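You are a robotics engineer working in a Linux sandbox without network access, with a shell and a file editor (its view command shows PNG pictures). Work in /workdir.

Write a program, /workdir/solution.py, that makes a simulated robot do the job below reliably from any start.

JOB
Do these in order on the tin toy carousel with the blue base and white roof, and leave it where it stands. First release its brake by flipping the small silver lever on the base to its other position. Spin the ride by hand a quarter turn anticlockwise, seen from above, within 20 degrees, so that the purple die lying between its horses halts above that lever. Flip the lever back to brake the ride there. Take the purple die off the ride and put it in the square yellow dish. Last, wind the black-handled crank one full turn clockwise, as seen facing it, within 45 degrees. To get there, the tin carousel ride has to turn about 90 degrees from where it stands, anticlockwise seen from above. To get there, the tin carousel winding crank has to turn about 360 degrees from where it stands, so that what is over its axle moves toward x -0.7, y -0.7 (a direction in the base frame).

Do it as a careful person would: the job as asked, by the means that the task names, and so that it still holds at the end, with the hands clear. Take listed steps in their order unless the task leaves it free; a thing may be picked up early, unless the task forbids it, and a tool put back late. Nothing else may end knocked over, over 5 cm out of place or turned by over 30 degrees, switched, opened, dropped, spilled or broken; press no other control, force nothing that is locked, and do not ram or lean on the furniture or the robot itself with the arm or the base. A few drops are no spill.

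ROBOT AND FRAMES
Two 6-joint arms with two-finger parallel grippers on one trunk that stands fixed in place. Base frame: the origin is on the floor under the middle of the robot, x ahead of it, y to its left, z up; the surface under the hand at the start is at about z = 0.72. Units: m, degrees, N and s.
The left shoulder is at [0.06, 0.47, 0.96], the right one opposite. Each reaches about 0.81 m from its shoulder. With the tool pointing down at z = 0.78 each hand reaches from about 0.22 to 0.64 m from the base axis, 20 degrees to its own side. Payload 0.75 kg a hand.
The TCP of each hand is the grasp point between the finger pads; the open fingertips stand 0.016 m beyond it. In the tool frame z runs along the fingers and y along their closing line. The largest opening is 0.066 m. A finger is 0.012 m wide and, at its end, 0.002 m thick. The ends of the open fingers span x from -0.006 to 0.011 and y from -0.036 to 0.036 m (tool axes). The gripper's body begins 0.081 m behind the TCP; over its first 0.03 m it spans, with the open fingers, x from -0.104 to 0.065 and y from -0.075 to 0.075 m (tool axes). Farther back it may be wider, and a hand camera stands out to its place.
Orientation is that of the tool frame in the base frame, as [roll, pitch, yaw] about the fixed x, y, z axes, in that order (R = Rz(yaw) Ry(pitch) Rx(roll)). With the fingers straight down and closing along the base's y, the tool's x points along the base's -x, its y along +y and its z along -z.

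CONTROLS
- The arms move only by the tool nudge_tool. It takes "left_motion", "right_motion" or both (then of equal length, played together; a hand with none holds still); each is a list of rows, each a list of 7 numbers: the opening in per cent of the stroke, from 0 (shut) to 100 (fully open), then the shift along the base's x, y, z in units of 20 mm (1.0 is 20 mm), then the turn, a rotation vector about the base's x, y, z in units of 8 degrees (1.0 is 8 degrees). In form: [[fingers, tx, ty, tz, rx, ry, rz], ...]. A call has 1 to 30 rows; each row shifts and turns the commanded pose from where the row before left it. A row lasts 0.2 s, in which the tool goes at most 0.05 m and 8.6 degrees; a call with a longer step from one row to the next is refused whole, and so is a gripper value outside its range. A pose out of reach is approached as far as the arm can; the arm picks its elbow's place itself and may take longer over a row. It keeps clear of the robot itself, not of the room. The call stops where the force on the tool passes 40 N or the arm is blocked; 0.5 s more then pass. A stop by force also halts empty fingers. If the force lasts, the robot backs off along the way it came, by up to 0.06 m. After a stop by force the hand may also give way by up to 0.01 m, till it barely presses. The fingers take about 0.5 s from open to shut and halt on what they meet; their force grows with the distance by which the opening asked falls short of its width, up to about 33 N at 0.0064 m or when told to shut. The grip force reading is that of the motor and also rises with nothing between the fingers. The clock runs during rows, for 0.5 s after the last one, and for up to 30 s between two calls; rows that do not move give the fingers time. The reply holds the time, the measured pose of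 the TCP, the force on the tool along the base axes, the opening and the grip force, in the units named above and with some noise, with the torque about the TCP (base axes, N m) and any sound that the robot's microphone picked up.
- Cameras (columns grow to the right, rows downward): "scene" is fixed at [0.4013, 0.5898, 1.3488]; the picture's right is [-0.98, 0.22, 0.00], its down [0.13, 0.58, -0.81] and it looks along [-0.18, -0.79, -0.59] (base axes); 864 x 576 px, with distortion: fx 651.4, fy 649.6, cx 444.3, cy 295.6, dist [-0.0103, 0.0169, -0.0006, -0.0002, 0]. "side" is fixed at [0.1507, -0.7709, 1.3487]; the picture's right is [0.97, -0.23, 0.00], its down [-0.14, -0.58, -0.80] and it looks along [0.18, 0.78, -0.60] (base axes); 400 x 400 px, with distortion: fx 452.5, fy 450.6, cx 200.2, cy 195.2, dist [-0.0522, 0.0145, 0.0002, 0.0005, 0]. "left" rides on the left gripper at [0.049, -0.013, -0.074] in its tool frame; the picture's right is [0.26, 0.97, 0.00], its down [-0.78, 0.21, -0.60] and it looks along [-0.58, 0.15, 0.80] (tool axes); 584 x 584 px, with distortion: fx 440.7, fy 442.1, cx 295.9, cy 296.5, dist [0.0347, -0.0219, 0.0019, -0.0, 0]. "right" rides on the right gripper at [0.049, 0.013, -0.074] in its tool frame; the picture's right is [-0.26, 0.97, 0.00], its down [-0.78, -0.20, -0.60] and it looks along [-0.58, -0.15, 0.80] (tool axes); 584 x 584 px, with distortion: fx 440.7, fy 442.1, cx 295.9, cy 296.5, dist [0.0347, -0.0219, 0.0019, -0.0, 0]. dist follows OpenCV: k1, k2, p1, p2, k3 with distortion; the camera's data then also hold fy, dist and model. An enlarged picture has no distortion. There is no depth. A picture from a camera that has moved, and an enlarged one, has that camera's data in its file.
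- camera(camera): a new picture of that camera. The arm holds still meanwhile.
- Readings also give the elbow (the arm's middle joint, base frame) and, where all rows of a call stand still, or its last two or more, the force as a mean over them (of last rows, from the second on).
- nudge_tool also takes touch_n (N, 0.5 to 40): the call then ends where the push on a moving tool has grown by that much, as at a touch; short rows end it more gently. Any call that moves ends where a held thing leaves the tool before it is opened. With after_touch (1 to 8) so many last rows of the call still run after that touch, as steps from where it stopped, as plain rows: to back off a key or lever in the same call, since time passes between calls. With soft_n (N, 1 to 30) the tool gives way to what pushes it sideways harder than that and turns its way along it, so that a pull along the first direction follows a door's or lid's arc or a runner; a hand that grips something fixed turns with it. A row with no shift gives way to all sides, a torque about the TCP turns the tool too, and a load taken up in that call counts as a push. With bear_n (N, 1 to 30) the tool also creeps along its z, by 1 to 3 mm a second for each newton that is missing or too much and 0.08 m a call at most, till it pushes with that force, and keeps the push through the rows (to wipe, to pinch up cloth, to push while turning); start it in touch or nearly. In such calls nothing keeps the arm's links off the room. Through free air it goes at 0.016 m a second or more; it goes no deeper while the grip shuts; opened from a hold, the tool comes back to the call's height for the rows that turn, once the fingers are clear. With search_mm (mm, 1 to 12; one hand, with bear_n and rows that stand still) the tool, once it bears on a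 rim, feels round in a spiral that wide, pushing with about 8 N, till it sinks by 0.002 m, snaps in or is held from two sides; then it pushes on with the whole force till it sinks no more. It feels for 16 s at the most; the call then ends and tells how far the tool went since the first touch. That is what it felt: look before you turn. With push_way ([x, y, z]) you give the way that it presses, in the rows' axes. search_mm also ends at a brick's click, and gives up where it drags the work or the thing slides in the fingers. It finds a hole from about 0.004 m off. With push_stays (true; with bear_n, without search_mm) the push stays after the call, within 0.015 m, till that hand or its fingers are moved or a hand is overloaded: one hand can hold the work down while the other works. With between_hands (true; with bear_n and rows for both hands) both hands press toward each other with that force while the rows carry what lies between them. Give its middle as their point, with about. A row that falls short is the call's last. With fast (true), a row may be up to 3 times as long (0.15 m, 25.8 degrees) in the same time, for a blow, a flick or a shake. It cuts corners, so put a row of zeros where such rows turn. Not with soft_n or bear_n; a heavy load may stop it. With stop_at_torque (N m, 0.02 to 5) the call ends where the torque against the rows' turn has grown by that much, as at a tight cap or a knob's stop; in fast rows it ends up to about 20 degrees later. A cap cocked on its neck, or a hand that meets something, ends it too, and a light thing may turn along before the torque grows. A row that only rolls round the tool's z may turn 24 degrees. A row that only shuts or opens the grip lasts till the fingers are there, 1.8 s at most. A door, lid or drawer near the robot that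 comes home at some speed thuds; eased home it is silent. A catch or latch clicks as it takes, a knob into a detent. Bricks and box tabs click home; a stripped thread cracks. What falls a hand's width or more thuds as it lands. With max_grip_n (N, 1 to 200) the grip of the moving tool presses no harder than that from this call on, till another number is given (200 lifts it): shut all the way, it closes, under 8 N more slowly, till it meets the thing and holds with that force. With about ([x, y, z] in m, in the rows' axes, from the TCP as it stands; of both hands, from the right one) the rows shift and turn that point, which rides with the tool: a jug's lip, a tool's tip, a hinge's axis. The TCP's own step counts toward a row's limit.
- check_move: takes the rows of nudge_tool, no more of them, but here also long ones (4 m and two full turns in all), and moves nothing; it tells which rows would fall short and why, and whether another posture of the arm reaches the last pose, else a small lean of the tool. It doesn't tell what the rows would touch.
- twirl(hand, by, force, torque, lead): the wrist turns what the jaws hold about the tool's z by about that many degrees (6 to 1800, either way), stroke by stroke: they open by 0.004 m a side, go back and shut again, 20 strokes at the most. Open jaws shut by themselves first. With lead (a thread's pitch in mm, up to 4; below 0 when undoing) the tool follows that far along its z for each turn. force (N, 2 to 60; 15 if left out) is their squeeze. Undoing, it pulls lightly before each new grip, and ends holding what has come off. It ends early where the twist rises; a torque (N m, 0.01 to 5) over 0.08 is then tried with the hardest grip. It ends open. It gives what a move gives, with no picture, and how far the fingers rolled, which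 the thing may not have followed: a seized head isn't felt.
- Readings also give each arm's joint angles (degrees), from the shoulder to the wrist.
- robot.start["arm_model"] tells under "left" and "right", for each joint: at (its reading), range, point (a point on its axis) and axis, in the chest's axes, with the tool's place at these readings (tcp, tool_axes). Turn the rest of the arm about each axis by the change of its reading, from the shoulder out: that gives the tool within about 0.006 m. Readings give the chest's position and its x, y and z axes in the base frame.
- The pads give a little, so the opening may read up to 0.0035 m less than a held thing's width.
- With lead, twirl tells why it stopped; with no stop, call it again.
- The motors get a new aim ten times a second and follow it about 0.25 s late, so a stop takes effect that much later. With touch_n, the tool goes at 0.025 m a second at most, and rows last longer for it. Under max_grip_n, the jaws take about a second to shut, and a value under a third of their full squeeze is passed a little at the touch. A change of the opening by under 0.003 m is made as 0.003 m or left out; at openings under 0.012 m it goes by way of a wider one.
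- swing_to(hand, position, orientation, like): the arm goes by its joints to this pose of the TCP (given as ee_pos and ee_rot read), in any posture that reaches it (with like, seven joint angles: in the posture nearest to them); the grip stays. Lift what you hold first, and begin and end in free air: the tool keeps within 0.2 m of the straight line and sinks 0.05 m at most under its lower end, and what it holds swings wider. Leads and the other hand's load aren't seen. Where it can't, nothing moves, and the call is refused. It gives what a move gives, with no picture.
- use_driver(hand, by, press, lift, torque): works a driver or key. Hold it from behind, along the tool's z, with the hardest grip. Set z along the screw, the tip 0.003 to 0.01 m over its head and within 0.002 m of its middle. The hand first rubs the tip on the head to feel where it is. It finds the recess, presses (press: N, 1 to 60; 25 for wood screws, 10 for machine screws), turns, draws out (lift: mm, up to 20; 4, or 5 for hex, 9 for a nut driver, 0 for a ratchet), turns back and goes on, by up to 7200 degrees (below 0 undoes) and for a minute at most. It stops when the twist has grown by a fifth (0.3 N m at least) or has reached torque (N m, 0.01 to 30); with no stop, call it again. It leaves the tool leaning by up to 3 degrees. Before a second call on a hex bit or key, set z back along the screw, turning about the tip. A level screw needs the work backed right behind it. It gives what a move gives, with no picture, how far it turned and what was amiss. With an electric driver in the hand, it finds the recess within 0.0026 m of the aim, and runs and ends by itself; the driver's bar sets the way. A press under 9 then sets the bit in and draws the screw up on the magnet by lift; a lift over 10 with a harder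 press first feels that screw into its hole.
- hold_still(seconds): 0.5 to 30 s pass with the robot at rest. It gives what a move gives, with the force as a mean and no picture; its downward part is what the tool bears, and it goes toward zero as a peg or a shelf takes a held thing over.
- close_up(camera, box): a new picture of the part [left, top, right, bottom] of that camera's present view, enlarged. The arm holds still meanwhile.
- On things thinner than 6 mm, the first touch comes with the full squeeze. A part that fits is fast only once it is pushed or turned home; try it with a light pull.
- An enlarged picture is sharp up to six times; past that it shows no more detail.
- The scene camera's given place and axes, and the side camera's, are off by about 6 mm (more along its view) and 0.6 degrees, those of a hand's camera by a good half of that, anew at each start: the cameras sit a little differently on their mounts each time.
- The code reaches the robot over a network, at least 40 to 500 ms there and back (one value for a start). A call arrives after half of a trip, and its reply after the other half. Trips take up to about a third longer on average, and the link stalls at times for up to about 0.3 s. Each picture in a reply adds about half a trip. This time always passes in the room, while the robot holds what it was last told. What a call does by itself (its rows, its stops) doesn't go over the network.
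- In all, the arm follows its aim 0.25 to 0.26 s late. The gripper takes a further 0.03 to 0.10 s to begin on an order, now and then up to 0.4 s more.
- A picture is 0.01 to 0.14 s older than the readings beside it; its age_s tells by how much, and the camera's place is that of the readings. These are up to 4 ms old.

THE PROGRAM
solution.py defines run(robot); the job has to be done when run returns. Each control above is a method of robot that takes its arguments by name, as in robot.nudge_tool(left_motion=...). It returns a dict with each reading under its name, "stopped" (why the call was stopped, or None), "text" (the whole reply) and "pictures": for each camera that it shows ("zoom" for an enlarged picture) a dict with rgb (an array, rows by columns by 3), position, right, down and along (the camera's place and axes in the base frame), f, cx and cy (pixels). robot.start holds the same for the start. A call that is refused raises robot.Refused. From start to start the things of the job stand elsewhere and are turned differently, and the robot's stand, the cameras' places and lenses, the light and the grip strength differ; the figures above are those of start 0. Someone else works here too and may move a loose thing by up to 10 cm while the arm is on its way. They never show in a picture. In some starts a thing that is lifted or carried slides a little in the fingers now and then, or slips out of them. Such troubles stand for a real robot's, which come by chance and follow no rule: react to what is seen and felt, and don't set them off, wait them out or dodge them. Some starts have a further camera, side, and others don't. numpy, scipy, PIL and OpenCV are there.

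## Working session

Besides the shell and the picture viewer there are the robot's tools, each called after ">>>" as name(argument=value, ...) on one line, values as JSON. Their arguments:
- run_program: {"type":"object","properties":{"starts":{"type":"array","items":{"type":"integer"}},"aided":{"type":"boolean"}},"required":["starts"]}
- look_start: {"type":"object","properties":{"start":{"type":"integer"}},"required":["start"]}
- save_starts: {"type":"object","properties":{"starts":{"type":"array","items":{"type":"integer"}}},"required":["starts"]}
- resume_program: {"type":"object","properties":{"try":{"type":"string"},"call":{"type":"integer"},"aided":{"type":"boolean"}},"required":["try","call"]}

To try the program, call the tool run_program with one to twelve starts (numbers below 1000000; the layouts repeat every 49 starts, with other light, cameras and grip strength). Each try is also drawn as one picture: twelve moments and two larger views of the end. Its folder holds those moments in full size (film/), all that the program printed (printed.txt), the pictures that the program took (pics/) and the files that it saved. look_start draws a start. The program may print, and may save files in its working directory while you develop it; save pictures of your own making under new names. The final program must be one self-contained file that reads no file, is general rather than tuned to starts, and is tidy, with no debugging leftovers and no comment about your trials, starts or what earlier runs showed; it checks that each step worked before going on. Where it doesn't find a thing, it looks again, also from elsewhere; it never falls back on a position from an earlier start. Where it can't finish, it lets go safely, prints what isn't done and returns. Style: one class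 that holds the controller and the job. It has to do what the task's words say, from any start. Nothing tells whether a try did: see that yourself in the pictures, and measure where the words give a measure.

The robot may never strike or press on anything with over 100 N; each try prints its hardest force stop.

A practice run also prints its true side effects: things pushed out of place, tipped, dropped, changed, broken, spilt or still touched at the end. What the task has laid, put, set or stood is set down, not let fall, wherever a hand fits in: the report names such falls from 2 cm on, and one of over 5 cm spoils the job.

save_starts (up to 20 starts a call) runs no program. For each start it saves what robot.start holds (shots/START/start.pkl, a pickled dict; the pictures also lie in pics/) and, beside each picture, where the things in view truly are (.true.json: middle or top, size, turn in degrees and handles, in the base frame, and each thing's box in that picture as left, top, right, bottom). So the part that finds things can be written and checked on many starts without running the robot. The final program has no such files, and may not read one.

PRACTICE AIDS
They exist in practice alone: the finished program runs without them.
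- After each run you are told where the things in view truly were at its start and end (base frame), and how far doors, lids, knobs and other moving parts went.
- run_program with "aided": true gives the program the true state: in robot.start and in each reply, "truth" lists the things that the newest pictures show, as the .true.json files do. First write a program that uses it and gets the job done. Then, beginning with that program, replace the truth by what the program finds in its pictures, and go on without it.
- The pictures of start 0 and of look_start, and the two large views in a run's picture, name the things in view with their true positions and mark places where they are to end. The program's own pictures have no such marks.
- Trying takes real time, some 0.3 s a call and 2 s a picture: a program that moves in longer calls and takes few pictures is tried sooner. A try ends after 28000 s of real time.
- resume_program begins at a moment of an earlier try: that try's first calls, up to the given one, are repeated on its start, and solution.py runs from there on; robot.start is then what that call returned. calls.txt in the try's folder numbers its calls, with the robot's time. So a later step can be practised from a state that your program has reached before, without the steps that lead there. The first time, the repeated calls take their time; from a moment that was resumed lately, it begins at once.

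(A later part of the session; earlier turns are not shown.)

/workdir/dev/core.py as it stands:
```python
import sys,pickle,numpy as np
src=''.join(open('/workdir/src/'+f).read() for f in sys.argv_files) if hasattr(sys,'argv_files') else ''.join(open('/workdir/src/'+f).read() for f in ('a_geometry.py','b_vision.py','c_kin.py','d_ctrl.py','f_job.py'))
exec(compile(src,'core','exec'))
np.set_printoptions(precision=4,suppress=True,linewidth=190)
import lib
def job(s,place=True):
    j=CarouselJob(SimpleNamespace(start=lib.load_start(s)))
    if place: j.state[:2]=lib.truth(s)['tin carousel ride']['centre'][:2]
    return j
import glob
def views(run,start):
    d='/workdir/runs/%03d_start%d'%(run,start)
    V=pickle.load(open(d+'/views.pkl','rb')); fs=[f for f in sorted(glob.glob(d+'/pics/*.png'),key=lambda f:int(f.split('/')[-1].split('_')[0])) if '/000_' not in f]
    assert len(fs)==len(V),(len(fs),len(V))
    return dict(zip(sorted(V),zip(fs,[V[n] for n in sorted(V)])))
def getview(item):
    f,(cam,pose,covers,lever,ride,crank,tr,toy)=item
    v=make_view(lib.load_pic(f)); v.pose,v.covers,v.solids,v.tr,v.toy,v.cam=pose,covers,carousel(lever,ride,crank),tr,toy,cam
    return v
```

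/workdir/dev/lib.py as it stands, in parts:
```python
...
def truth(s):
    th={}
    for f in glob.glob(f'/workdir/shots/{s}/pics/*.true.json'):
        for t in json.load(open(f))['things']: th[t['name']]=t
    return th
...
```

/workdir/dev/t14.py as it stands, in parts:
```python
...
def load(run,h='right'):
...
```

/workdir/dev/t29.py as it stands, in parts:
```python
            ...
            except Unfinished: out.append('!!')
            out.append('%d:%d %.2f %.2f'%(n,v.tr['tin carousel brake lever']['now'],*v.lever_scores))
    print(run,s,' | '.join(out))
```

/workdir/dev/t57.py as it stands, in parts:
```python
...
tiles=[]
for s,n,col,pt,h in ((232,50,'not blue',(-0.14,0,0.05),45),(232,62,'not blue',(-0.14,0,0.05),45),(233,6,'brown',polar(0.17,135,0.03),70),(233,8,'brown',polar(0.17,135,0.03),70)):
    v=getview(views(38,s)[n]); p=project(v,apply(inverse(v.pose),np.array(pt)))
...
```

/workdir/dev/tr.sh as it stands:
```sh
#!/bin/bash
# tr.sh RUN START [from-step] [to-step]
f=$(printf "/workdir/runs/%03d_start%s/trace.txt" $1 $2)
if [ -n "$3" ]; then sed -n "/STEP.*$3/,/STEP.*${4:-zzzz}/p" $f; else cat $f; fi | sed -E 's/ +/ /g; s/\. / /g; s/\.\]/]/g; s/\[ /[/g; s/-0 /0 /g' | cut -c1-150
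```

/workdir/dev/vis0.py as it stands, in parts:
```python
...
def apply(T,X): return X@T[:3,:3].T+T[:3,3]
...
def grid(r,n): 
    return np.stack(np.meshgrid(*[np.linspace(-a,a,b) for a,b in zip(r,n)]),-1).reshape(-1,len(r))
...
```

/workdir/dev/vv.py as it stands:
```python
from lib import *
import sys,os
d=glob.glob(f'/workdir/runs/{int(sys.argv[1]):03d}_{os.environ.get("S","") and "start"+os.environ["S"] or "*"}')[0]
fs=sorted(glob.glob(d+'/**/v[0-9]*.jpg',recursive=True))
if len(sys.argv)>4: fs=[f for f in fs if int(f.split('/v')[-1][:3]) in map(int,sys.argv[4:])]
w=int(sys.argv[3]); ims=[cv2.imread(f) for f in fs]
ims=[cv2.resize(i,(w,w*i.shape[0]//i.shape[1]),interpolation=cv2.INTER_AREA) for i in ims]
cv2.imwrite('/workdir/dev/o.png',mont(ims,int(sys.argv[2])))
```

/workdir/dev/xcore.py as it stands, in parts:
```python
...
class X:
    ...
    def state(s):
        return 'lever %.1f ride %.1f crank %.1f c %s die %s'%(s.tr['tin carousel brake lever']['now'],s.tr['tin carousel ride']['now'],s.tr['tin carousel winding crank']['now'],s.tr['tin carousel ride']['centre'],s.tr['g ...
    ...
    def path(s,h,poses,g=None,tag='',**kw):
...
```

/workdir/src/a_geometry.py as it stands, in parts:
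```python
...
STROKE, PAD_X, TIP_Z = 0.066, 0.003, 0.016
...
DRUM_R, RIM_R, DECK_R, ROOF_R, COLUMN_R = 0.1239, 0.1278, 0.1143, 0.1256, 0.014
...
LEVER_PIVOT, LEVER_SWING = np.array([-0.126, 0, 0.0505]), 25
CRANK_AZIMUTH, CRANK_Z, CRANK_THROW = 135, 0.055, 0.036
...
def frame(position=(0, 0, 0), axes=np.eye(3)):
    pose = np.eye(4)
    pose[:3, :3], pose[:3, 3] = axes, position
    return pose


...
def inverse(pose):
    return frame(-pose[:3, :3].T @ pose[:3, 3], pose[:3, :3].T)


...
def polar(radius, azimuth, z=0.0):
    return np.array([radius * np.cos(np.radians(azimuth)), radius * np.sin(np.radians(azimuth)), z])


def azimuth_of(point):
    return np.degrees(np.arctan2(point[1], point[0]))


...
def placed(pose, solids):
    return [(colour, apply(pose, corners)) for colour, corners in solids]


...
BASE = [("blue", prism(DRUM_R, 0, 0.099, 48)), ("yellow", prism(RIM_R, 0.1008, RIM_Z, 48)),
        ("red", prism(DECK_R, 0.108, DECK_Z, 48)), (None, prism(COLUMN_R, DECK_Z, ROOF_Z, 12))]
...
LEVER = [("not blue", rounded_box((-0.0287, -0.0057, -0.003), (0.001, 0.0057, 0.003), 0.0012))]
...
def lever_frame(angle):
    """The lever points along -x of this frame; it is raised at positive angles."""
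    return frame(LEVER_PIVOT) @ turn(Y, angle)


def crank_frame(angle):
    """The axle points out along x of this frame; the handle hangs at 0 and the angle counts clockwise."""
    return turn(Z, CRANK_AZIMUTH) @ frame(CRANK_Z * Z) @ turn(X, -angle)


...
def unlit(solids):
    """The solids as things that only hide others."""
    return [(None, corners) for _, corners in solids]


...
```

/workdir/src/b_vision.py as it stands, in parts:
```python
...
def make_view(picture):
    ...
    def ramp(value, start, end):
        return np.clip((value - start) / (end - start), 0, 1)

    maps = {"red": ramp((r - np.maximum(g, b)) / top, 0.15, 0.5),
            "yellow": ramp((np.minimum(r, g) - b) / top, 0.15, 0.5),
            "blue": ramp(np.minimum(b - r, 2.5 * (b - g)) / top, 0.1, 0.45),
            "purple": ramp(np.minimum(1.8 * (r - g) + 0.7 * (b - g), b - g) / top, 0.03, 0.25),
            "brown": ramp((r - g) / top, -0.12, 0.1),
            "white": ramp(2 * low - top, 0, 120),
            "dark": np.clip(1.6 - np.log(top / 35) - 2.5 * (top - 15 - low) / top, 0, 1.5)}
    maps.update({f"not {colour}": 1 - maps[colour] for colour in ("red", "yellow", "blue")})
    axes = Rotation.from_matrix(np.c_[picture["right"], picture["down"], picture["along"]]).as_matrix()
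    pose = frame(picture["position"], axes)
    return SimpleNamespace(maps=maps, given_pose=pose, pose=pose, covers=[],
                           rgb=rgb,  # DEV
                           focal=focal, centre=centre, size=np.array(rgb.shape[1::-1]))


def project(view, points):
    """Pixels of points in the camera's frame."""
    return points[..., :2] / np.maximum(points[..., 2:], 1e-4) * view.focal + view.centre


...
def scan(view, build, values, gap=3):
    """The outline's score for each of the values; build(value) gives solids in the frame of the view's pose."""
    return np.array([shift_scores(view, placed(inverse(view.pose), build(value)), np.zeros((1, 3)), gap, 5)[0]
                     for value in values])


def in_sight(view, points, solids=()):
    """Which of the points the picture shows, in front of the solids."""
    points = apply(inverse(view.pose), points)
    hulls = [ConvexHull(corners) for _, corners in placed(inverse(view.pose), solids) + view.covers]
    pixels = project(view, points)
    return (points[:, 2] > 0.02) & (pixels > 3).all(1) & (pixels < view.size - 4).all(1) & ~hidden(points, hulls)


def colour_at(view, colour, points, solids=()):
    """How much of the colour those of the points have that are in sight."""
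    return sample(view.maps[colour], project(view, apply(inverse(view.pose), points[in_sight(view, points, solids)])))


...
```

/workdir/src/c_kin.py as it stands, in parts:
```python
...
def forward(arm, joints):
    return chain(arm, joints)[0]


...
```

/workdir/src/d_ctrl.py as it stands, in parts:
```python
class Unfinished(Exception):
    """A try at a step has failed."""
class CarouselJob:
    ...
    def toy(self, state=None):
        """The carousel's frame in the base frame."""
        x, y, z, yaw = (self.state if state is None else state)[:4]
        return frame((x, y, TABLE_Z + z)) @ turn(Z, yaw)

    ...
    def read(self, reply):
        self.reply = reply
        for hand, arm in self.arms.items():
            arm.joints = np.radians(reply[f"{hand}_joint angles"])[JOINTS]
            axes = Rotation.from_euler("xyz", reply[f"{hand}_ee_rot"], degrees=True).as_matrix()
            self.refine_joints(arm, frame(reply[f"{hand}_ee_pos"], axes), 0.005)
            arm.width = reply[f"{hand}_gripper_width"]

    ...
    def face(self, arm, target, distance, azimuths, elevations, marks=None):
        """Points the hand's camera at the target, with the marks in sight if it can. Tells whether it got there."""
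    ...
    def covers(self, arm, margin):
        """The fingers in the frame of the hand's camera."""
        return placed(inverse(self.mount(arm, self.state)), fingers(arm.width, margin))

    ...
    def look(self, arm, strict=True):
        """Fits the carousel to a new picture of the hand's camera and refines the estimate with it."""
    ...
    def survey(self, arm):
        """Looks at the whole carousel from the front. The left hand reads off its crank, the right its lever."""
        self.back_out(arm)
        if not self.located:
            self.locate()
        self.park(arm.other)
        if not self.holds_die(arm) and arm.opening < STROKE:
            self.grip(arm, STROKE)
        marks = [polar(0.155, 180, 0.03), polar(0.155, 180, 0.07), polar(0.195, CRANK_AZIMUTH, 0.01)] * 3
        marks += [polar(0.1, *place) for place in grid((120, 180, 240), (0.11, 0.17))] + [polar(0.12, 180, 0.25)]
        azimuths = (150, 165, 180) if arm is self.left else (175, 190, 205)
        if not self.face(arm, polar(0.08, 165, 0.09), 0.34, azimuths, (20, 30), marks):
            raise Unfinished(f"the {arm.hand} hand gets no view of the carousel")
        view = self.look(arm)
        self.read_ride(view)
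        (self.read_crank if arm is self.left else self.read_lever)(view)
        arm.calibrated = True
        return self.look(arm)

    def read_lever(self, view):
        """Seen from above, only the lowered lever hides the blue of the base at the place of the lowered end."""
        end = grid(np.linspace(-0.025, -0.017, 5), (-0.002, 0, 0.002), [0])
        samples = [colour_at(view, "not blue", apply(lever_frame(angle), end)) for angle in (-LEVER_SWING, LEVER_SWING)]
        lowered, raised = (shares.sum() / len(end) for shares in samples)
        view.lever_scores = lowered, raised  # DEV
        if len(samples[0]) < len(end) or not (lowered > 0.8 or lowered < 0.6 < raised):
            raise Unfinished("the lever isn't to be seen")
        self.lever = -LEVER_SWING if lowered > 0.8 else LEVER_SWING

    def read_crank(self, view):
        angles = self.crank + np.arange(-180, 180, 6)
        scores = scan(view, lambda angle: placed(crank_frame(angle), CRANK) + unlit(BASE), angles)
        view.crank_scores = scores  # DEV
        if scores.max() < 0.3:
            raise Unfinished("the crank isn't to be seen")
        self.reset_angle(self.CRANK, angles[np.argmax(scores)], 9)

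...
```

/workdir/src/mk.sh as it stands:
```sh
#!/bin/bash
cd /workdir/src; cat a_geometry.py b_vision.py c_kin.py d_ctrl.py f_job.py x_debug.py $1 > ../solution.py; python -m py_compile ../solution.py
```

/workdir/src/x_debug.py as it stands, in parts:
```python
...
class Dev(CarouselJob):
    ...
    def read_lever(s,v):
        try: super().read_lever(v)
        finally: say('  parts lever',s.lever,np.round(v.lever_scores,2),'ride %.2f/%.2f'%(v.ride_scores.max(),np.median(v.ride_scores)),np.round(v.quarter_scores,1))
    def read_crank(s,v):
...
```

```bash
cd /workdir/dev; cat > t58.py <<'E'
from core import *
import re
rows=[];tiles=[]
for s in (210,223,230,232,234,201,213,233):
    V=views(38,s); last=None
    for l in open('/workdir/runs/038_start%d/trace.txt'%s):
        m=re.match(r' look (\d+) r',l)
        if m: last=int(m.group(1))
        if 'parts lever' in l:
            v=getview(V[last])
            def sc(xs,ys):
                pts=grid(xs,ys,[0.003]); c=colour_at(v,'not blue',apply(lever_frame(-25),pts)); 
                return c.reshape(len(xs),len(ys)) if len(c)==len(pts) else np.zeros((len(xs),len(ys)))
            a=sc(np.linspace(-0.027,-0.009,10),np.linspace(-0.003,0.003,5))
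            e=scan(v,lambda a: placed(lever_frame(a),LEVER)+unlit(BASE),(-25,25))
            print(s,last,l.split('ride')[0].strip()[12:],'rows',a.mean(1).round(2),'edge',e.round(2))
            p=project(v,apply(inverse(v.pose),np.array((-0.14,0,0.05)))); h=40
            M=np.float32([[80/h,0,80-p[0]*80/h],[0,80/h,80-p[1]*80/h]])
            t=cv2.warpAffine(v.rgb[:,:,::-1],M,(160,160),flags=cv2.INTER_CUBIC); cv2.putText(t,'%d/%d'%(s,last),(2,12),0,0.4,(0,255,255)); tiles.append(t)
while len(tiles)%8: tiles.append(0*tiles[0])
cv2.imwrite('o.png',np.vstack([np.hstack(tiles[i:i+8]) for i in range(0,len(tiles),8)]))
E
python t58.py
```

```text
210 12 -25 [1.   0.83] rows [1. 1. 1. 1. 1. 1. 1. 1. 1. 1.] edge [0.63 0.33]
210 50 25 [0.04 0.99] rows [0.1  0.08 0.01 0.   0.   0.42 0.98 1.   0.8  0.72] edge [0.13 0.6 ]
210 68 25 [0.04 1.  ] rows [0.08 0.02 0.04 0.03 0.05 0.39 0.96 1.   0.75 0.65] edge [0.14 0.63]
210 87 -25 [1.   0.67] rows [1. 1. 1. 1. 1. 1. 1. 1. 1. 1.] edge [0.64 0.26]
210 97 -25 [1.   0.69] rows [1. 1. 1. 1. 1. 1. 1. 1. 1. 1.] edge [0.64 0.27]
210 132 -25 [1.   0.69] rows [1. 1. 1. 1. 1. 1. 1. 1. 1. 1.] edge [0.62 0.27]
210 262 -25 [1.   0.66] rows [1. 1. 1. 1. 1. 1. 1. 1. 1. 1.] edge [0.6  0.25]
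223 12 -25 [1.   0.74] rows [1. 1. 1. 1. 1. 1. 1. 1. 1. 1.] edge [0.74 0.34]
223 51 25 [0.   0.93] rows [0.   0.   0.   0.   0.   0.08 0.69 0.79 0.52 0.42] edge [0.06 0.53]
223 67 25 [0.   0.92] rows [0.   0.   0.   0.   0.   0.07 0.66 0.81 0.59 0.43] edge [0.06 0.54]
223 88 -25 [1.   0.54] rows [1. 1. 1. 1. 1. 1. 1. 1. 1. 1.] edge [0.74 0.27]
223 95 -25 [1.   0.54] rows [1. 1. 1. 1. 1. 1. 1. 1. 1. 1.] edge [0.75 0.27]
223 131 -25 [1.   0.55] rows [1. 1. 1. 1. 1. 1. 1. 1. 1. 1.] edge [0.74 0.27]
223 250 -25 [1.   0.59] rows [1. 1. 1. 1. 1. 1. 1. 1. 1. 1.] edge [0.74 0.28]
230 14 -25 [1.   0.56] rows [1. 1. 1. 1. 1. 1. 1. 1. 1. 1.] edge [0.65 0.3 ]
230 53 25 [0.   0.95] rows [0.   0.   0.   0.   0.   0.09 0.78 0.9  0.63 0.49] edge [0.06 0.54]
230 70 25 [0.   0.92] rows [0.   0.   0.   0.   0.   0.14 0.77 0.87 0.61 0.51] edge [0.07 0.55]
230 92 -25 [1.   0.61] rows [1. 1. 1. 1. 1. 1. 1. 1. 1. 1.] edge [0.74 0.25]
230 99 -25 [1.   0.63] rows [1. 1. 1. 1. 1. 1. 1. 1. 1. 1.] edge [0.74 0.3 ]
230 139 -25 [1.   0.64] rows [1. 1. 1. 1. 1. 1. 1. 1. 1. 1.] edge [0.73 0.26]
230 260 -25 [1.   0.85] rows [1. 1. 1. 1. 1. 1. 1. 1. 1. 1.] edge [0.61 0.29]
232 13 -25 [1.   0.98] rows [1. 1. 1. 1. 1. 1. 1. 1. 1. 1.] edge [0.31 0.27]
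232 50 25 [0.69 1.  ] rows [0.2  0.18 0.83 1.   1.   0.96 0.22 0.27 0.98 1.  ] edge [0.16 0.44]
232 62 25 [0.69 1.  ] rows [0.19 0.28 0.87 1.   1.   0.94 0.23 0.29 0.91 1.  ] edge [0.14 0.42]
232 73 25 [0.4 1. ] rows [0.03 0.04 0.09 0.66 0.98 1.   0.77 0.12 0.46 0.96] edge [0.14 0.53]
232 91 25 [0.34 1.  ] rows [0.18 0.19 0.19 0.18 0.55 1.   1.   1.   1.   1.  ] edge [0.22 0.45]
232 105 25 [0.05 1.  ] rows [0.09 0.04 0.   0.03 0.04 0.63 1.   1.   0.61 0.59] edge [0.11 0.49]
232 123 -25 [1.   0.94] rows [1. 1. 1. 1. 1. 1. 1. 1. 1. 1.] edge [0.5  0.33]
232 134 -25 [1.   0.92] rows [1. 1. 1. 1. 1. 1. 1. 1. 1. 1.] edge [0.45 0.31]
232 170 -25 [1. 1.] rows [1. 1. 1. 1. 1. 1. 1. 1. 1. 1.] edge [0.49 0.32]
232 290 -25 [1.   0.97] rows [1. 1. 1. 1. 1. 1. 1. 1. 1. 1.] edge [0.37 0.3 ]
234 14 -25 [1.   0.58] rows [1. 1. 1. 1. 1. 1. 1. 1. 1. 1.] edge [0.74 0.29]
234 54 25 [0.   0.98] rows [0.   0.   0.   0.   0.   0.2  0.92 0.97 0.7  0.6 ] edge [0.11 0.59]
234 72 25 [0.   0.98] rows [0.   0.   0.   0.   0.   0.19 0.86 0.97 0.71 0.6 ] edge [0.1  0.59]
234 93 -25 [1.   0.62] rows [1. 1. 1. 1. 1. 1. 1. 1. 1. 1.] edge [0.67 0.27]
234 104 -25 [1.   0.64] rows [1. 1. 1. 1. 1. 1. 1. 1. 1. 1.] edge [0.67 0.27]
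234 136 -25 [1.  0.6] rows [1. 1. 1. 1. 1. 1. 1. 1. 1. 1.] edge [0.68 0.26]
234 266 -25 [1.  0.7] rows [1. 1. 1. 1. 1. 1. 1. 1. 1. 1.] edge [0.68 0.29]
201 12 -25 [1.   0.87] rows [1. 1. 1. 1. 1. 1. 1. 1. 1. 1.] edge [0.4  0.25]
201 53 25 [0.27 1.  ] rows [0.27 0.26 0.23 0.2  0.3  0.85 1.   1.   0.84 0.75] edge [0.12 0.47]
201 71 25 [0.24 1.  ] rows [0.2  0.3  0.18 0.17 0.23 0.85 1.   1.   0.84 0.86] edge [0.11 0.5 ]
201 92 -25 [1.   0.88] rows [1. 1. 1. 1. 1. 1. 1. 1. 1. 1.] edge [0.43 0.27]
201 101 -25 [1.   0.89] rows [1. 1. 1. 1. 1. 1. 1. 1. 1. 1.] edge [0.42 0.27]
201 150 -25 [1. 1.] rows [1. 1. 1. 1. 1. 1. 1. 1. 1. 1.] edge [0.49 0.27]
201 179 -25 [1. 1.] rows [1. 1. 1. 1. 1. 1. 1. 1. 1. 1.] edge [0.52 0.28]
201 316 -25 [1. 1.] rows [1. 1. 1. 1. 1. 1. 1. 1. 1. 1.] edge [0.47 0.25]
213 12 -25 [1.   0.85] rows [1. 1. 1. 1. 1. 1. 1. 1. 1. 1.] edge [0.5  0.31]
213 56 25 [0.01 1.  ] rows [0.   0.   0.   0.   0.   0.48 0.95 1.   0.74 0.66] edge [0.13 0.62]
213 73 25 [0.02 1.  ] rows [0.01 0.   0.   0.   0.01 0.46 0.95 1.   0.79 0.7 ] edge [0.12 0.6 ]
213 93 -25 [1.   0.81] rows [1. 1. 1. 1. 1. 1. 1. 1. 1. 1.] edge [0.62 0.28]
213 102 -25 [1.   0.83] rows [1. 1. 1. 1. 1. 1. 1. 1. 1. 1.] edge [0.59 0.28]
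213 169 -25 [1.   0.81] rows [1. 1. 1. 1. 1. 1. 1. 1. 1. 1.] edge [0.61 0.29]
213 299 -25 [1.   0.93] rows [1. 1. 1. 1. 1. 1. 1. 1. 1. 1.] edge [0.5  0.33]
233 14 -25 [1.   0.58] rows [1. 1. 1. 1. 1. 1. 1. 1. 1. 1.] edge [0.77 0.3 ]
233 54 25 [0.   0.89] rows [0.   0.   0.   0.   0.   0.06 0.63 0.86 0.61 0.47] edge [0.06 0.56]
233 72 25 [0.  0.9] rows [0.   0.   0.   0.   0.   0.03 0.61 0.82 0.56 0.43] edge [0.06 0.55]
233 93 -25 [1.   0.51] rows [1. 1. 1. 1. 1. 1. 1. 1. 1. 1.] edge [0.74 0.27]
233 102 -25 [1.   0.52] rows [1. 1. 1. 1. 1. 1. 1. 1. 1. 1.] edge [0.74 0.26]
233 166 -25 [1.   0.52] rows [1. 1. 1. 1. 1. 1. 1. 1. 1. 1.] edge [0.74 0.26]
233 296 -25 [1.   0.55] rows [1. 1. 1. 1. 1. 1. 1. 1. 1. 1.] edge [0.75 0.27]
```

View /workdir/dev/o.png

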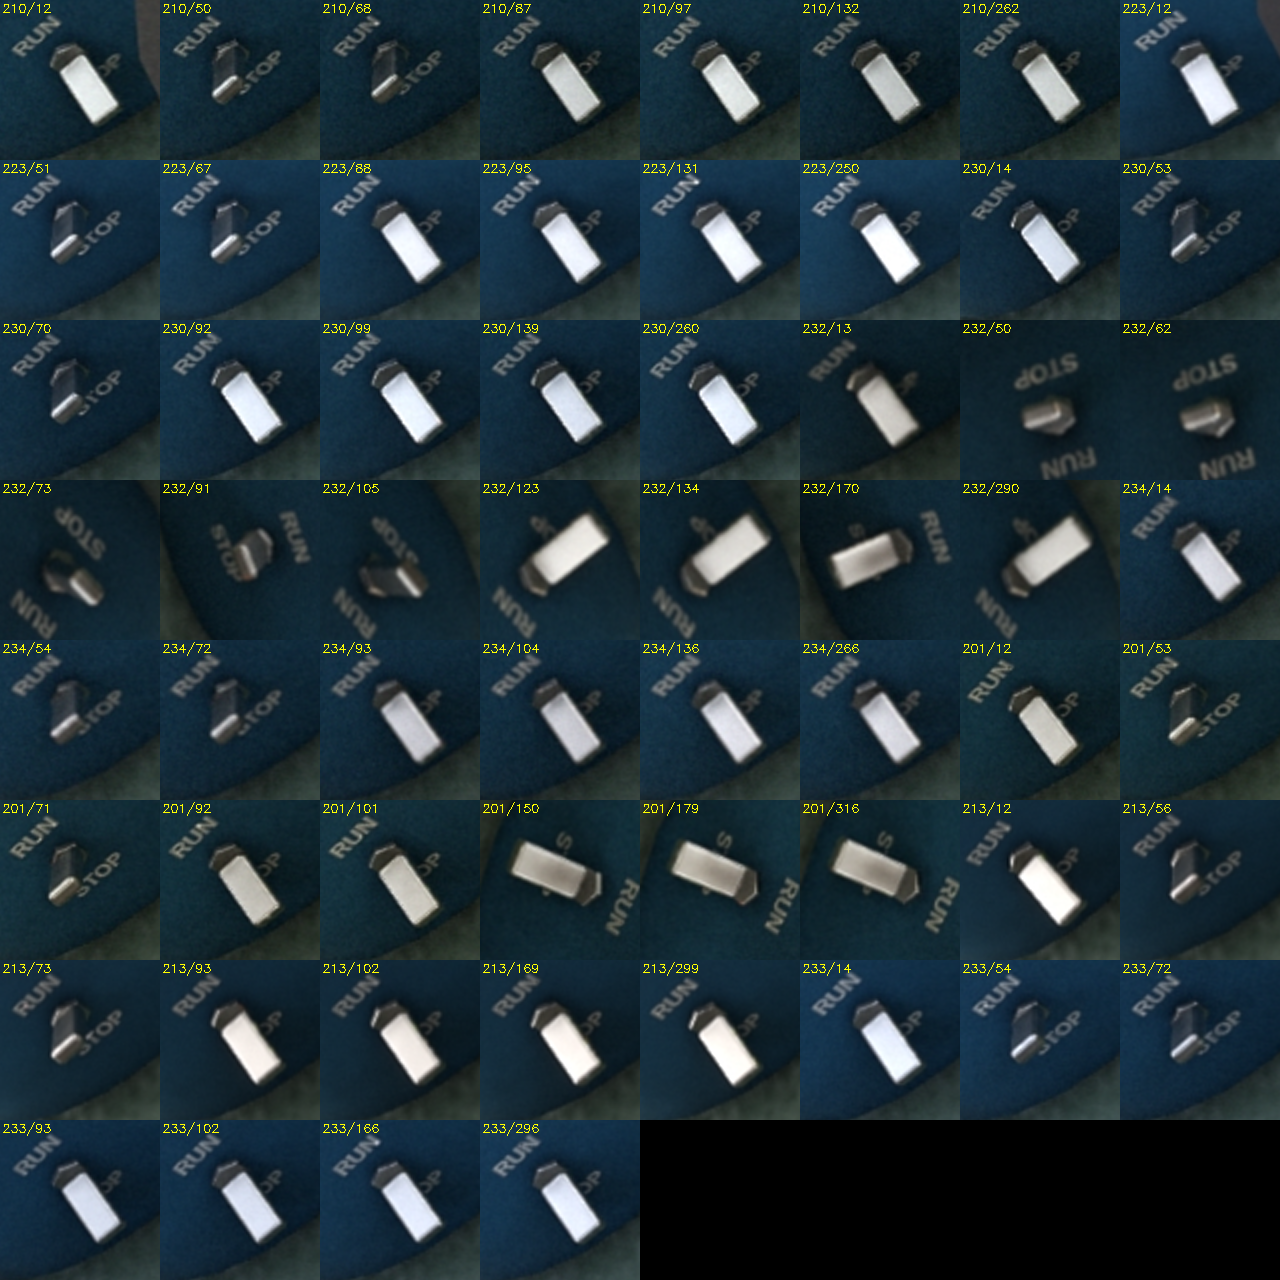

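```bash
cd /workdir/runs; grep -H "parts lever 25" */trace.txt | sed 's/\/trace.txt:  parts lever 25 \[/ /; s/\].*//' | awk '{if(!($1 in m)||$2<m[$1])m[$1]=$2} END{for(k in m)print m[k],k}' | sort -rn | head -12; grep -l "parts lever 25" */trace.txt | sed 's/.*start//; s/\/.*//' | sort -u | wc -l;  grep -H "parts lever -25" */trace.txt | sed 's/\/trace.txt:  parts lever -25 \[/ /; s/\].*//' | sort -k2 -n | head -5; ls ../shots | wc -l
```

```text
0.24 038_start201
0.23 027_start37
0.22 029_start99
0.18 031_start167
0.15 027_start30
0.12 030_start126
0.08 028_start81
0.07 029_start116
0.07 029_start100
0.06 021_start5
0.05 038_start232
0.05 031_start173
49
021_start5 0.33 0.22
020_start19 0.34 0.22
020_start5 0.34 0.21
021_start5 0.36 0.22
020_start19 0.37 0.23
39
```

```bash
cd /workdir/dev; cat > t59.py <<'E'
from core import *
import re,os
ref=getview(views(38,210)[12]); out=[]
for d in sorted(glob.glob('/workdir/runs/0[23][0-9]_start*')):
    run=int(d.split('/')[-1][:3])
    if run<26 or not os.path.exists(d+'/views.pkl'): continue
    V=pickle.load(open(d+'/views.pkl','rb')); last=None
    for l in open(d+'/trace.txt'):
        m=re.match(r' look (\d+) r',l)
        if m: last=int(m.group(1))
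        if 'parts lever' in l and os.path.exists(d+'/v%03d.jpg'%last):
            rgb=cv2.imread(d+'/v%03d.jpg'%last)[:,:,::-1]
            sm=cv2.GaussianBlur(rgb.astype(np.float32),(0,0),0.8)
            v=SimpleNamespace(maps={'pale':np.log(sm.min(2)+20)},pose=V[last][1],covers=V[last][2],focal=ref.focal,centre=ref.centre,size=ref.size)
            out.append((d[-14:],last,int(l.split()[2]),rgb.shape))
print(len(out),set(o[3] for o in out))
import json
for s in (210,223,230,232): 
    v=getview(list(views(38,s).values())[3]); print(v.cam,v.focal,v.centre,v.size)
E
python t59.py; ls /workdir/runs/031_start167
```

```text
437 {(584, 584, 3)}
right [440.7 442.1] [295.9 296.5] [584 584]
right [440.7 442.1] [295.9 296.5] [584 584]
right [440.7 442.1] [295.9 296.5] [584 584]
left [440.7 442.1] [295.9 296.5] [584 584]
calls.txt
film.png
log.pkl
printed.txt
solution.py
trace.txt
v003.jpg
v007.jpg
v008.jpg
v014.jpg
v015.jpg
v019.jpg
v021.jpg
v030.jpg
v032.jpg
v053.jpg
v054.jpg
v070.jpg
v071.jpg
v075.jpg
v077.jpg
v088.jpg
v089.jpg
v090.jpg
v091.jpg
v095.jpg
v099.jpg
v100.jpg
v101.jpg
v108.jpg
v110.jpg
v113.jpg
v121.jpg
v127.jpg
v128.jpg
v133.jpg
v134.jpg
v138.jpg
v142.jpg
v154.jpg
v165.jpg
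v176.jpg
v186.jpg
v197.jpg
v206.jpg
v216.jpg
v226.jpg
v235.jpg
v251.jpg
v252.jpg
v258.jpg
v259.jpg
views.pkl
```

```bash
cd /workdir/dev; cat > t59.py <<'E'
from core import *
import re,os
ref=getview(views(38,210)[12]); out=[]
for d in sorted(glob.glob('/workdir/runs/0[23][0-9]_start*')):
    run=int(d.split('/')[-1][:3])
    if run<26 or not os.path.exists(d+'/views.pkl'): continue
    V=pickle.load(open(d+'/views.pkl','rb')); last=None
    for l in open(d+'/trace.txt'):
        m=re.match(r' look (\d+) r',l)
        if m: last=int(m.group(1))
        if 'parts lever' in l and os.path.exists(d+'/v%03d.jpg'%last):
            rgb=cv2.imread(d+'/v%03d.jpg'%last)[:,:,::-1]
            sm=cv2.GaussianBlur(rgb.astype(np.float32),(0,0),0.8)
            v=SimpleNamespace(maps={'pale':np.log(sm.min(2)+20)},pose=V[last][1],covers=V[last][2],focal=ref.focal,centre=ref.centre,size=ref.size)
            wall=np.median(colour_at(v,'pale',np.array([polar(DRUM_R,*p) for p in grid((166,169,191,194),(0.025,0.035,0.045))])))
            rows=[colour_at(v,'pale',apply(lever_frame(-25),grid([x],(-0.002,0,0.002),[0.003]))).mean()-wall for x in np.linspace(-0.026,-0.01,9)]
            up=colour_at(v,'pale',apply(lever_frame(25),grid((-0.028,-0.026,-0.024),(-0.002,0,0.002),[0.0,0.002]))).mean()-wall
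            p=project(v,apply(inverse(v.pose),np.array((-0.14,0,0.05)))); h=40
            M=np.float32([[80/h,0,80-p[0]*80/h],[0,80/h,80-p[1]*80/h]])
            t=cv2.warpAffine(rgb[:,:,::-1],M,(160,160),flags=cv2.INTER_CUBIC); cv2.putText(t,'%s/%d'%(d.split('/')[-1],last),(2,12),0,0.4,(0,255,255))
            out.append((int(l.split()[2]),min(rows),up,d[-14:],last,t))
lo=sorted([o for o in out if o[0]<0],key=lambda o:o[1]); hi=sorted([o for o in out if o[0]>0],key=lambda o:-o[1]); hu=sorted(hi,key=lambda o:o[2])
print(len(lo),len(hi))
for L in (lo,hi,hu):
    for o in L[:8]: print(o[0],'%.2f %.2f'%o[1:3],o[3:5])
    print()
cv2.imwrite('o.png',np.vstack([np.hstack([o[5] for o in L[:8]]) for L in (lo,hi,hu)]))
E
python t59.py
```

```text
292 145
-25 1.35 1.09 ('s/038_start201', 179)
-25 1.35 0.68 ('s/029_start116', 143)
-25 1.36 1.15 ('ns/026_start37', 180)
-25 1.37 1.24 ('s/038_start201', 150)
-25 1.38 1.04 ('s/038_start201', 316)
-25 1.43 0.66 ('s/030_start123', 172)
-25 1.43 1.10 ('s/038_start232', 170)
-25 1.44 0.64 ('ns/028_start65', 12)

25 -0.03 1.30 ('s/034_start184', 54)
25 -0.03 1.40 ('s/037_start152', 120)
25 -0.04 1.25 ('s/037_start184', 181)
25 -0.04 1.30 ('s/037_start184', 58)
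25 -0.04 1.44 ('s/029_start105', 68)
25 -0.05 1.25 ('s/031_start184', 59)
25 -0.05 1.32 ('s/034_start166', 113)
25 -0.05 1.34 ('uns/034_start5', 123)

25 -0.08 1.19 ('ns/028_start65', 49)
25 -0.07 1.21 ('s/033_start184', 173)
25 -0.08 1.22 ('ns/028_start65', 66)
25 -0.07 1.22 ('s/036_start184', 127)
25 -0.11 1.22 ('s/033_start184', 52)
25 -0.05 1.25 ('s/031_start184', 59)
25 -0.05 1.25 ('s/037_start184', 120)
25 -0.05 1.25 ('s/034_start184', 117)
```

View /workdir/dev/o.png

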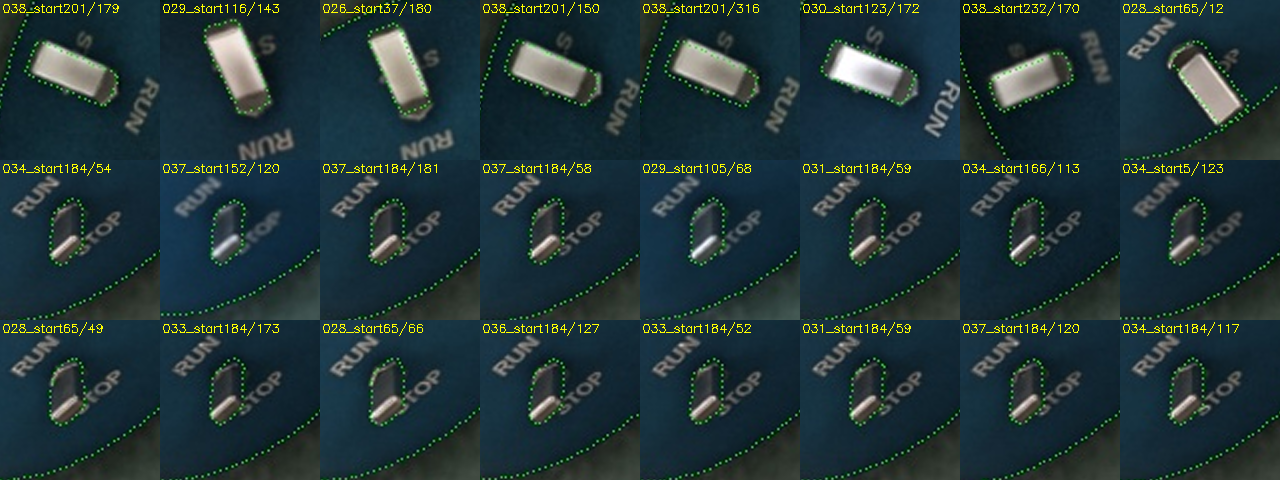

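```bash
cd /workdir/src; python - <<'E'
s=open('d_ctrl.py').read()
a=s.index('    def read_lever'); b=s.index('    def read_crank')
s=s[:a]+'''    def read_lever(self, view):
        """Seen from above, the lowered lever is paler than the base all along; of the raised one just the end is."""
        wall = np.array([polar(DRUM_R, *place) for place in grid((166, 169, 191, 194), (0.025, 0.035, 0.045))])
        top = grid(np.linspace(-0.026, -0.01, 9), (-0.002, 0, 0.002), [0.003])
        end = grid((-0.028, -0.026, -0.024), (-0.002, 0, 0.002), (0, 0.002))
        places = wall, apply(lever_frame(-LEVER_SWING), top), apply(lever_frame(LEVER_SWING), end)
        if in_sight(view, np.concatenate(places)).mean() < 0.9:
            raise Unfinished("the lever isn't to be seen")
        wall, top, end = (colour_at(view, "pale", points) for points in places)
        lowered, raised = np.quantile(top, 0.2) - np.median(wall), end.mean() - np.median(wall)
        view.lever_scores = lowered, raised  # DEV
        if not (lowered > 0.7 or lowered < 0.5 < raised):
            raise Unfinished("the lever's position can't be told")
        self.lever = -LEVER_SWING if lowered > 0.7 else LEVER_SWING

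'''+s[b:]
old='''        if not self.face(arm, polar(0.08, 165, 0.09), 0.34, azimuths, (20, 30), marks):
            raise Unfinished(f"the {arm.hand} hand gets no view of the carousel")
        view = self.look(arm)
'''
assert old in s
open('d_ctrl.py','w').write(s)
s=open('b_vision.py').read()
s=s.replace('''            "white": ramp(2 * low - top, 0, 120),
''','''            "white": ramp(2 * low - top, 0, 120),
            "pale": np.log(low + 20),
''')
open('b_vision.py','w').write(s)
s=open('x_debug.py').read()
s=s.replace("np.round(v.lever_scores,2)","np.round(getattr(v,'lever_scores',0),2)")
open('x_debug.py','w').write(s)
E
cd ../dev; cat > t60.py <<'E'
from core import *
import re,os
ref=getview(views(38,210)[12]); out=[]; j=job(0); rng=np.random.default_rng(0); vis=[]
marks=np.array([polar(0.155, 180, 0.03), polar(0.155, 180, 0.07), polar(0.195, CRANK_AZIMUTH, 0.01),polar(0.17, CRANK_AZIMUTH, 0.019)])
for d in sorted(glob.glob('/workdir/runs/0[23][0-9]_start*')):
    run=int(d.split('/')[-1][:3])
    if run<26 or not os.path.exists(d+'/views.pkl'): continue
    V=pickle.load(open(d+'/views.pkl','rb')); last=None
    for l in open(d+'/trace.txt'):
        m=re.match(r' look (\d+) [rl]',l)
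        if m: last=int(m.group(1))
        if 'parts' in l and os.path.exists(d+'/v%03d.jpg'%last):
            v=SimpleNamespace(pose=V[last][1],covers=V[last][2],focal=ref.focal,centre=ref.centre,size=ref.size)
            if 'Crank' in l:
                vis.append((float(l.split()[2].split('/')[0]),d[-14:],last,in_sight(v,marks),project(v,apply(inverse(v.pose),marks[2])).round())); continue
            rgb=cv2.imread(d+'/v%03d.jpg'%last)[:,:,::-1]
            v.maps={'pale':np.log(cv2.GaussianBlur(rgb.astype(np.float32),(0,0),0.8).min(2)+20)}
            for sd in (0,0.001,0.002):
                v.pose=frame(rng.normal(0,sd,3))@V[last][1]
                try: j.read_lever(v); r='ok' if j.lever==int(l.split()[2]) else 'WRONG'
                except Unfinished as e: r=str(e)
                out.append((sd,int(l.split()[2]),r))
from collections import Counter
for k in sorted(Counter(out).items()): print(k)
print(len(vis))
for o in sorted(vis,key=lambda o:o[0])[:14]: print(o)
print(sum(not o[3][2] for o in vis),sum(not o[3][3] for o in vis))
E
python t60.py
```

```text
((0, -25, 'ok'), 287)
((0, -25, "the lever isn't to be seen"), 5)
((0, 25, 'ok'), 145)
((0.001, -25, 'ok'), 286)
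((0.001, -25, "the lever isn't to be seen"), 6)
((0.001, 25, 'ok'), 145)
((0.002, -25, 'WRONG'), 1)
((0.002, -25, 'ok'), 279)
((0.002, -25, "the lever isn't to be seen"), 5)
((0.002, -25, "the lever's position can't be told"), 7)
((0.002, 25, 'ok'), 135)
((0.002, 25, "the lever's position can't be told"), 10)
113
(0.17, 's/038_start233', 6, array([ True,  True, False, False]), array([368., -99.]))
(0.4, 'ns/026_start37', 129, array([ True,  True, False, False]), array([495., 279.]))
(0.43, 's/029_start105', 6, array([ True,  True,  True,  True]), array([363.,  28.]))
(0.58, 'ns/026_start37', 7, array([ True,  True, False, False]), array([370., -85.]))
(0.58, 'ns/027_start37', 7, array([ True,  True, False, False]), array([372., -85.]))
(0.6, 's/029_start109', 6, array([ True,  True,  True,  True]), array([545.,  54.]))
(0.6, 's/031_start152', 304, array([ True,  True,  True,  True]), array([503.,  63.]))
(0.6, 's/031_start167', 7, array([ True,  True, False,  True]), array([386.,  -8.]))
(0.6, 's/031_start184', 301, array([ True,  True,  True,  True]), array([498.,  57.]))
(0.63, 'ns/026_start30', 47, array([ True,  True, False,  True]), array([386., -15.]))
(0.63, 's/038_start201', 6, array([ True,  True,  True,  True]), array([469.,  74.]))
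(0.64, 'ns/026_start19', 46, array([ True,  True, False,  True]), array([375., -34.]))
(0.64, 'ns/026_start37', 49, array([ True,  True, False,  True]), array([406., -39.]))
(0.64, 'ns/028_start54', 6, array([ True,  True,  True,  True]), array([375.,   5.]))
51 14
```

```bash
cd /workdir/dev; S=233 python vv.py 38 3 420 6 8 9; ls ../shots | tr '\n' ' '; ./tr.sh 038 233 1 14
```

```text
0 1 10 11 12 13 14 15 16 17 18 19 2 20 21 22 23 24 25 26 27 28 29 3 30 31 32 33 34 35 36 37 38 4 5 6 7 8 9 ./tr.sh: line 3: printf: 038: invalid octal number
sed: can't read /workdir/runs/003_start233/trace.txt: No such file or directory
```

View /workdir/dev/o.png

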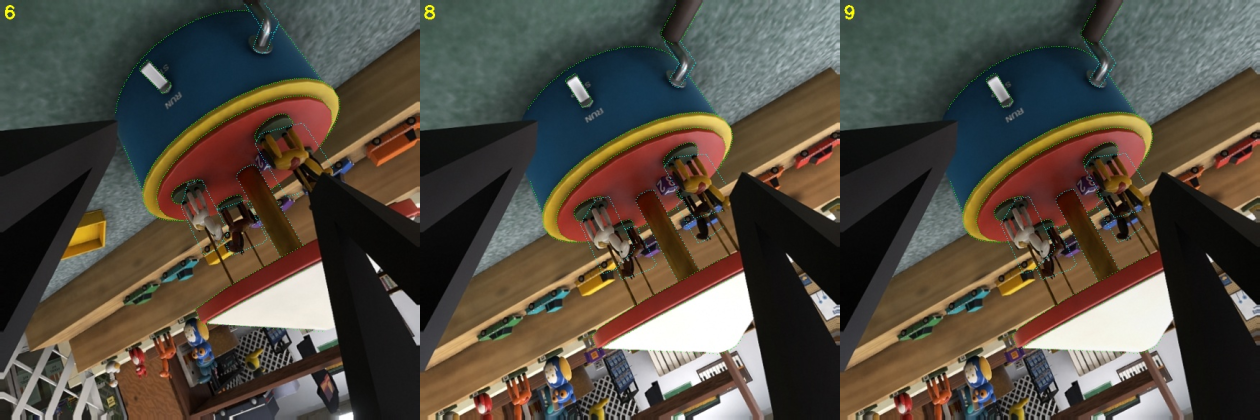

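```bash
cd /workdir/dev; cat lib.py | head -40; cat > t61.py <<'E'
from core import *
from multiprocessing import Pool
circle=np.array([apply(crank_frame(a),(0.19,0,-0.045)) for a in (0,90,180,270)])
lever=np.array([polar(0.155, 180, 0.03), polar(0.155, 180, 0.07),polar(0.125,166,0.025),polar(0.125,194,0.025)])
rest=np.array([polar(0.1, *place) for place in grid((120, 180, 240), (0.11, 0.17))] + [polar(0.12, 180, 0.25)])
def one(s):
    j=job(s); j.state[3]=lib.truth(s)['tin carousel']['yaw']+135; j.located=True
    for a in j.arms.values(): a.joints=j.PARK.copy(); a.opening=a.width=STROKE
    line='%2d %s %4.0f'%(s,j.state[:2].round(2),j.state[3])
    for arm in (j.left,j.right):
        az=(150, 165, 180) if arm is j.left else (175, 190, 205)
        old=[polar(0.155, 180, 0.03), polar(0.155, 180, 0.07), polar(0.195, CRANK_AZIMUTH, 0.01)] * 3+list(rest)
        if arm is j.left: new=list(circle)*3+list(lever[:2])+list(rest); tgt=polar(0.09,155,0.08)
        else: new=list(lever)*3+list(circle[:1])*2+list(rest); tgt=polar(0.08,165,0.09)
        for marks,t in ((old,polar(0.08,165,0.09)),(new,tgt)):
            got=[]; j.travel=lambda a,q: got.append(q)
            if not j.face(arm,t,0.34,az,(20,30),marks): line+=' | NONE'; continue
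            pose=inverse(j.toy())@forward(arm,got[0])@arm.mount
            v=SimpleNamespace(pose=pose,covers=j.covers(arm,0.006),focal=1.25*arm.view.focal,centre=arm.view.centre,size=arm.view.size)
            line+=' | c%d l%d r%d az%3.0f q5 %4.0f q6 %4.0f'%(in_sight(v,circle).sum(),in_sight(v,lever).sum(),in_sight(v,rest).sum(),azimuth_of(pose[:3,3]-t)%360,*np.degrees(got[0][4:]))
    return line
with Pool(8) as p:
    for l in p.map(one,range(39)): print(l)
E
nproc; OMP_NUM_THREADS=1 python t61.py
```

```text
import pickle, json, glob, numpy as np, cv2
from scipy.spatial.transform import Rotation as Rot
def load_start(s): return pickle.load(open(f'/workdir/shots/{s}/start.pkl','rb'))
def truth(s):
    th={}
    for f in glob.glob(f'/workdir/shots/{s}/pics/*.true.json'):
        for t in json.load(open(f))['things']: th[t['name']]=t
    return th
def load_pic(path):
    p=json.load(open(path.replace('.png','.json')))
    p={k:(np.array(v) if isinstance(v,list) else v) for k,v in p.items()}
    p['rgb']=cv2.imread(path)[:,:,::-1].copy()
    return p
def camR(p): return np.array([p['right'],p['down'],p['along']]).T
def proj(p,X):
    X=np.asarray(X,float)
    d=(X-p['position'])@camR(p)
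    x=d[...,0]/d[...,2]; y=d[...,1]/d[...,2]
    if 'dist' in p:
        k1,k2,p1,p2,k3=p['dist']; r2=x*x+y*y; s=1+k1*r2+k2*r2*r2+k3*r2**3
        x,y=x*s+2*p1*x*y+p2*(r2+2*x*x), y*s+p1*(r2+2*y*y)+2*p2*x*y
    return np.stack([p['cx']+p['f']*x,p['cy']+p.get('fy',p['f'])*y],-1)
def ray(p,uv):
    uv=np.asarray(uv,float).reshape(-1,1,2)
    K=np.array([[p['f'],0,p['cx']],[0,p.get('fy',p['f']),p['cy']],[0,0,1]])
    n=cv2.undistortPoints(uv,K,np.array(p.get('dist',np.zeros(5)),float)).reshape(-1,2)
    d=np.c_[n,np.ones(len(n))]@camR(p).T
    return d/np.linalg.norm(d,axis=1,keepdims=True)
def onz(p,uv,z):
    d=ray(p,uv); return p['position']+d*((z-p['position'][2])/d[:,2])[:,None]
def circ(c,r,z,n=72,a0=0):
    a=a0+np.linspace(0,2*np.pi,n+1)
    return np.c_[c[0]+r*np.cos(a),c[1]+r*np.sin(a),np.full(n+1,z)]
def draw(im,p,X,col,s=1,closed=False):
    u=(proj(p,X)+0.5)*s-0.5
    cv2.polylines(im,[np.round(u*16).astype(np.int32)],closed,col,1,cv2.LINE_AA,4)
def mont(ims,cols,w=None):
    if w: ims=[cv2.resize(i,(w,int(i.shape[0]*w/i.shape[1])),interpolation=cv2.INTER_AREA) for i in ims]
    H=max(i.shape[0] for i in ims); W=max(i.shape[1] for i in ims)
    ims=[np.pad(i,((0,H-i.shape[0]),(0,W-i.shape[1]),(0,0))) for i in ims]
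2multiprocessing.pool.RemoteTraceback: 
"""
Traceback (most recent call last):
  File "/workdir/dev/t61.py", line 7, in one
    j=job(s); j.state[3]=lib.truth(s)['tin carousel']['yaw']+135; j.located=True
                         ~~~~~~~~~~~~^^^^^^^^^^^^^^^^
KeyError: 'tin carousel'
"""

The above exception was the direct cause of the following exception:

Traceback (most recent call last):
  File "/workdir/dev/t61.py", line 23, in <module>
    for l in p.map(one,range(39)): print(l)
             ~~~~~^^^^^^^^^^^^^^^
KeyError: 'tin carousel'
```

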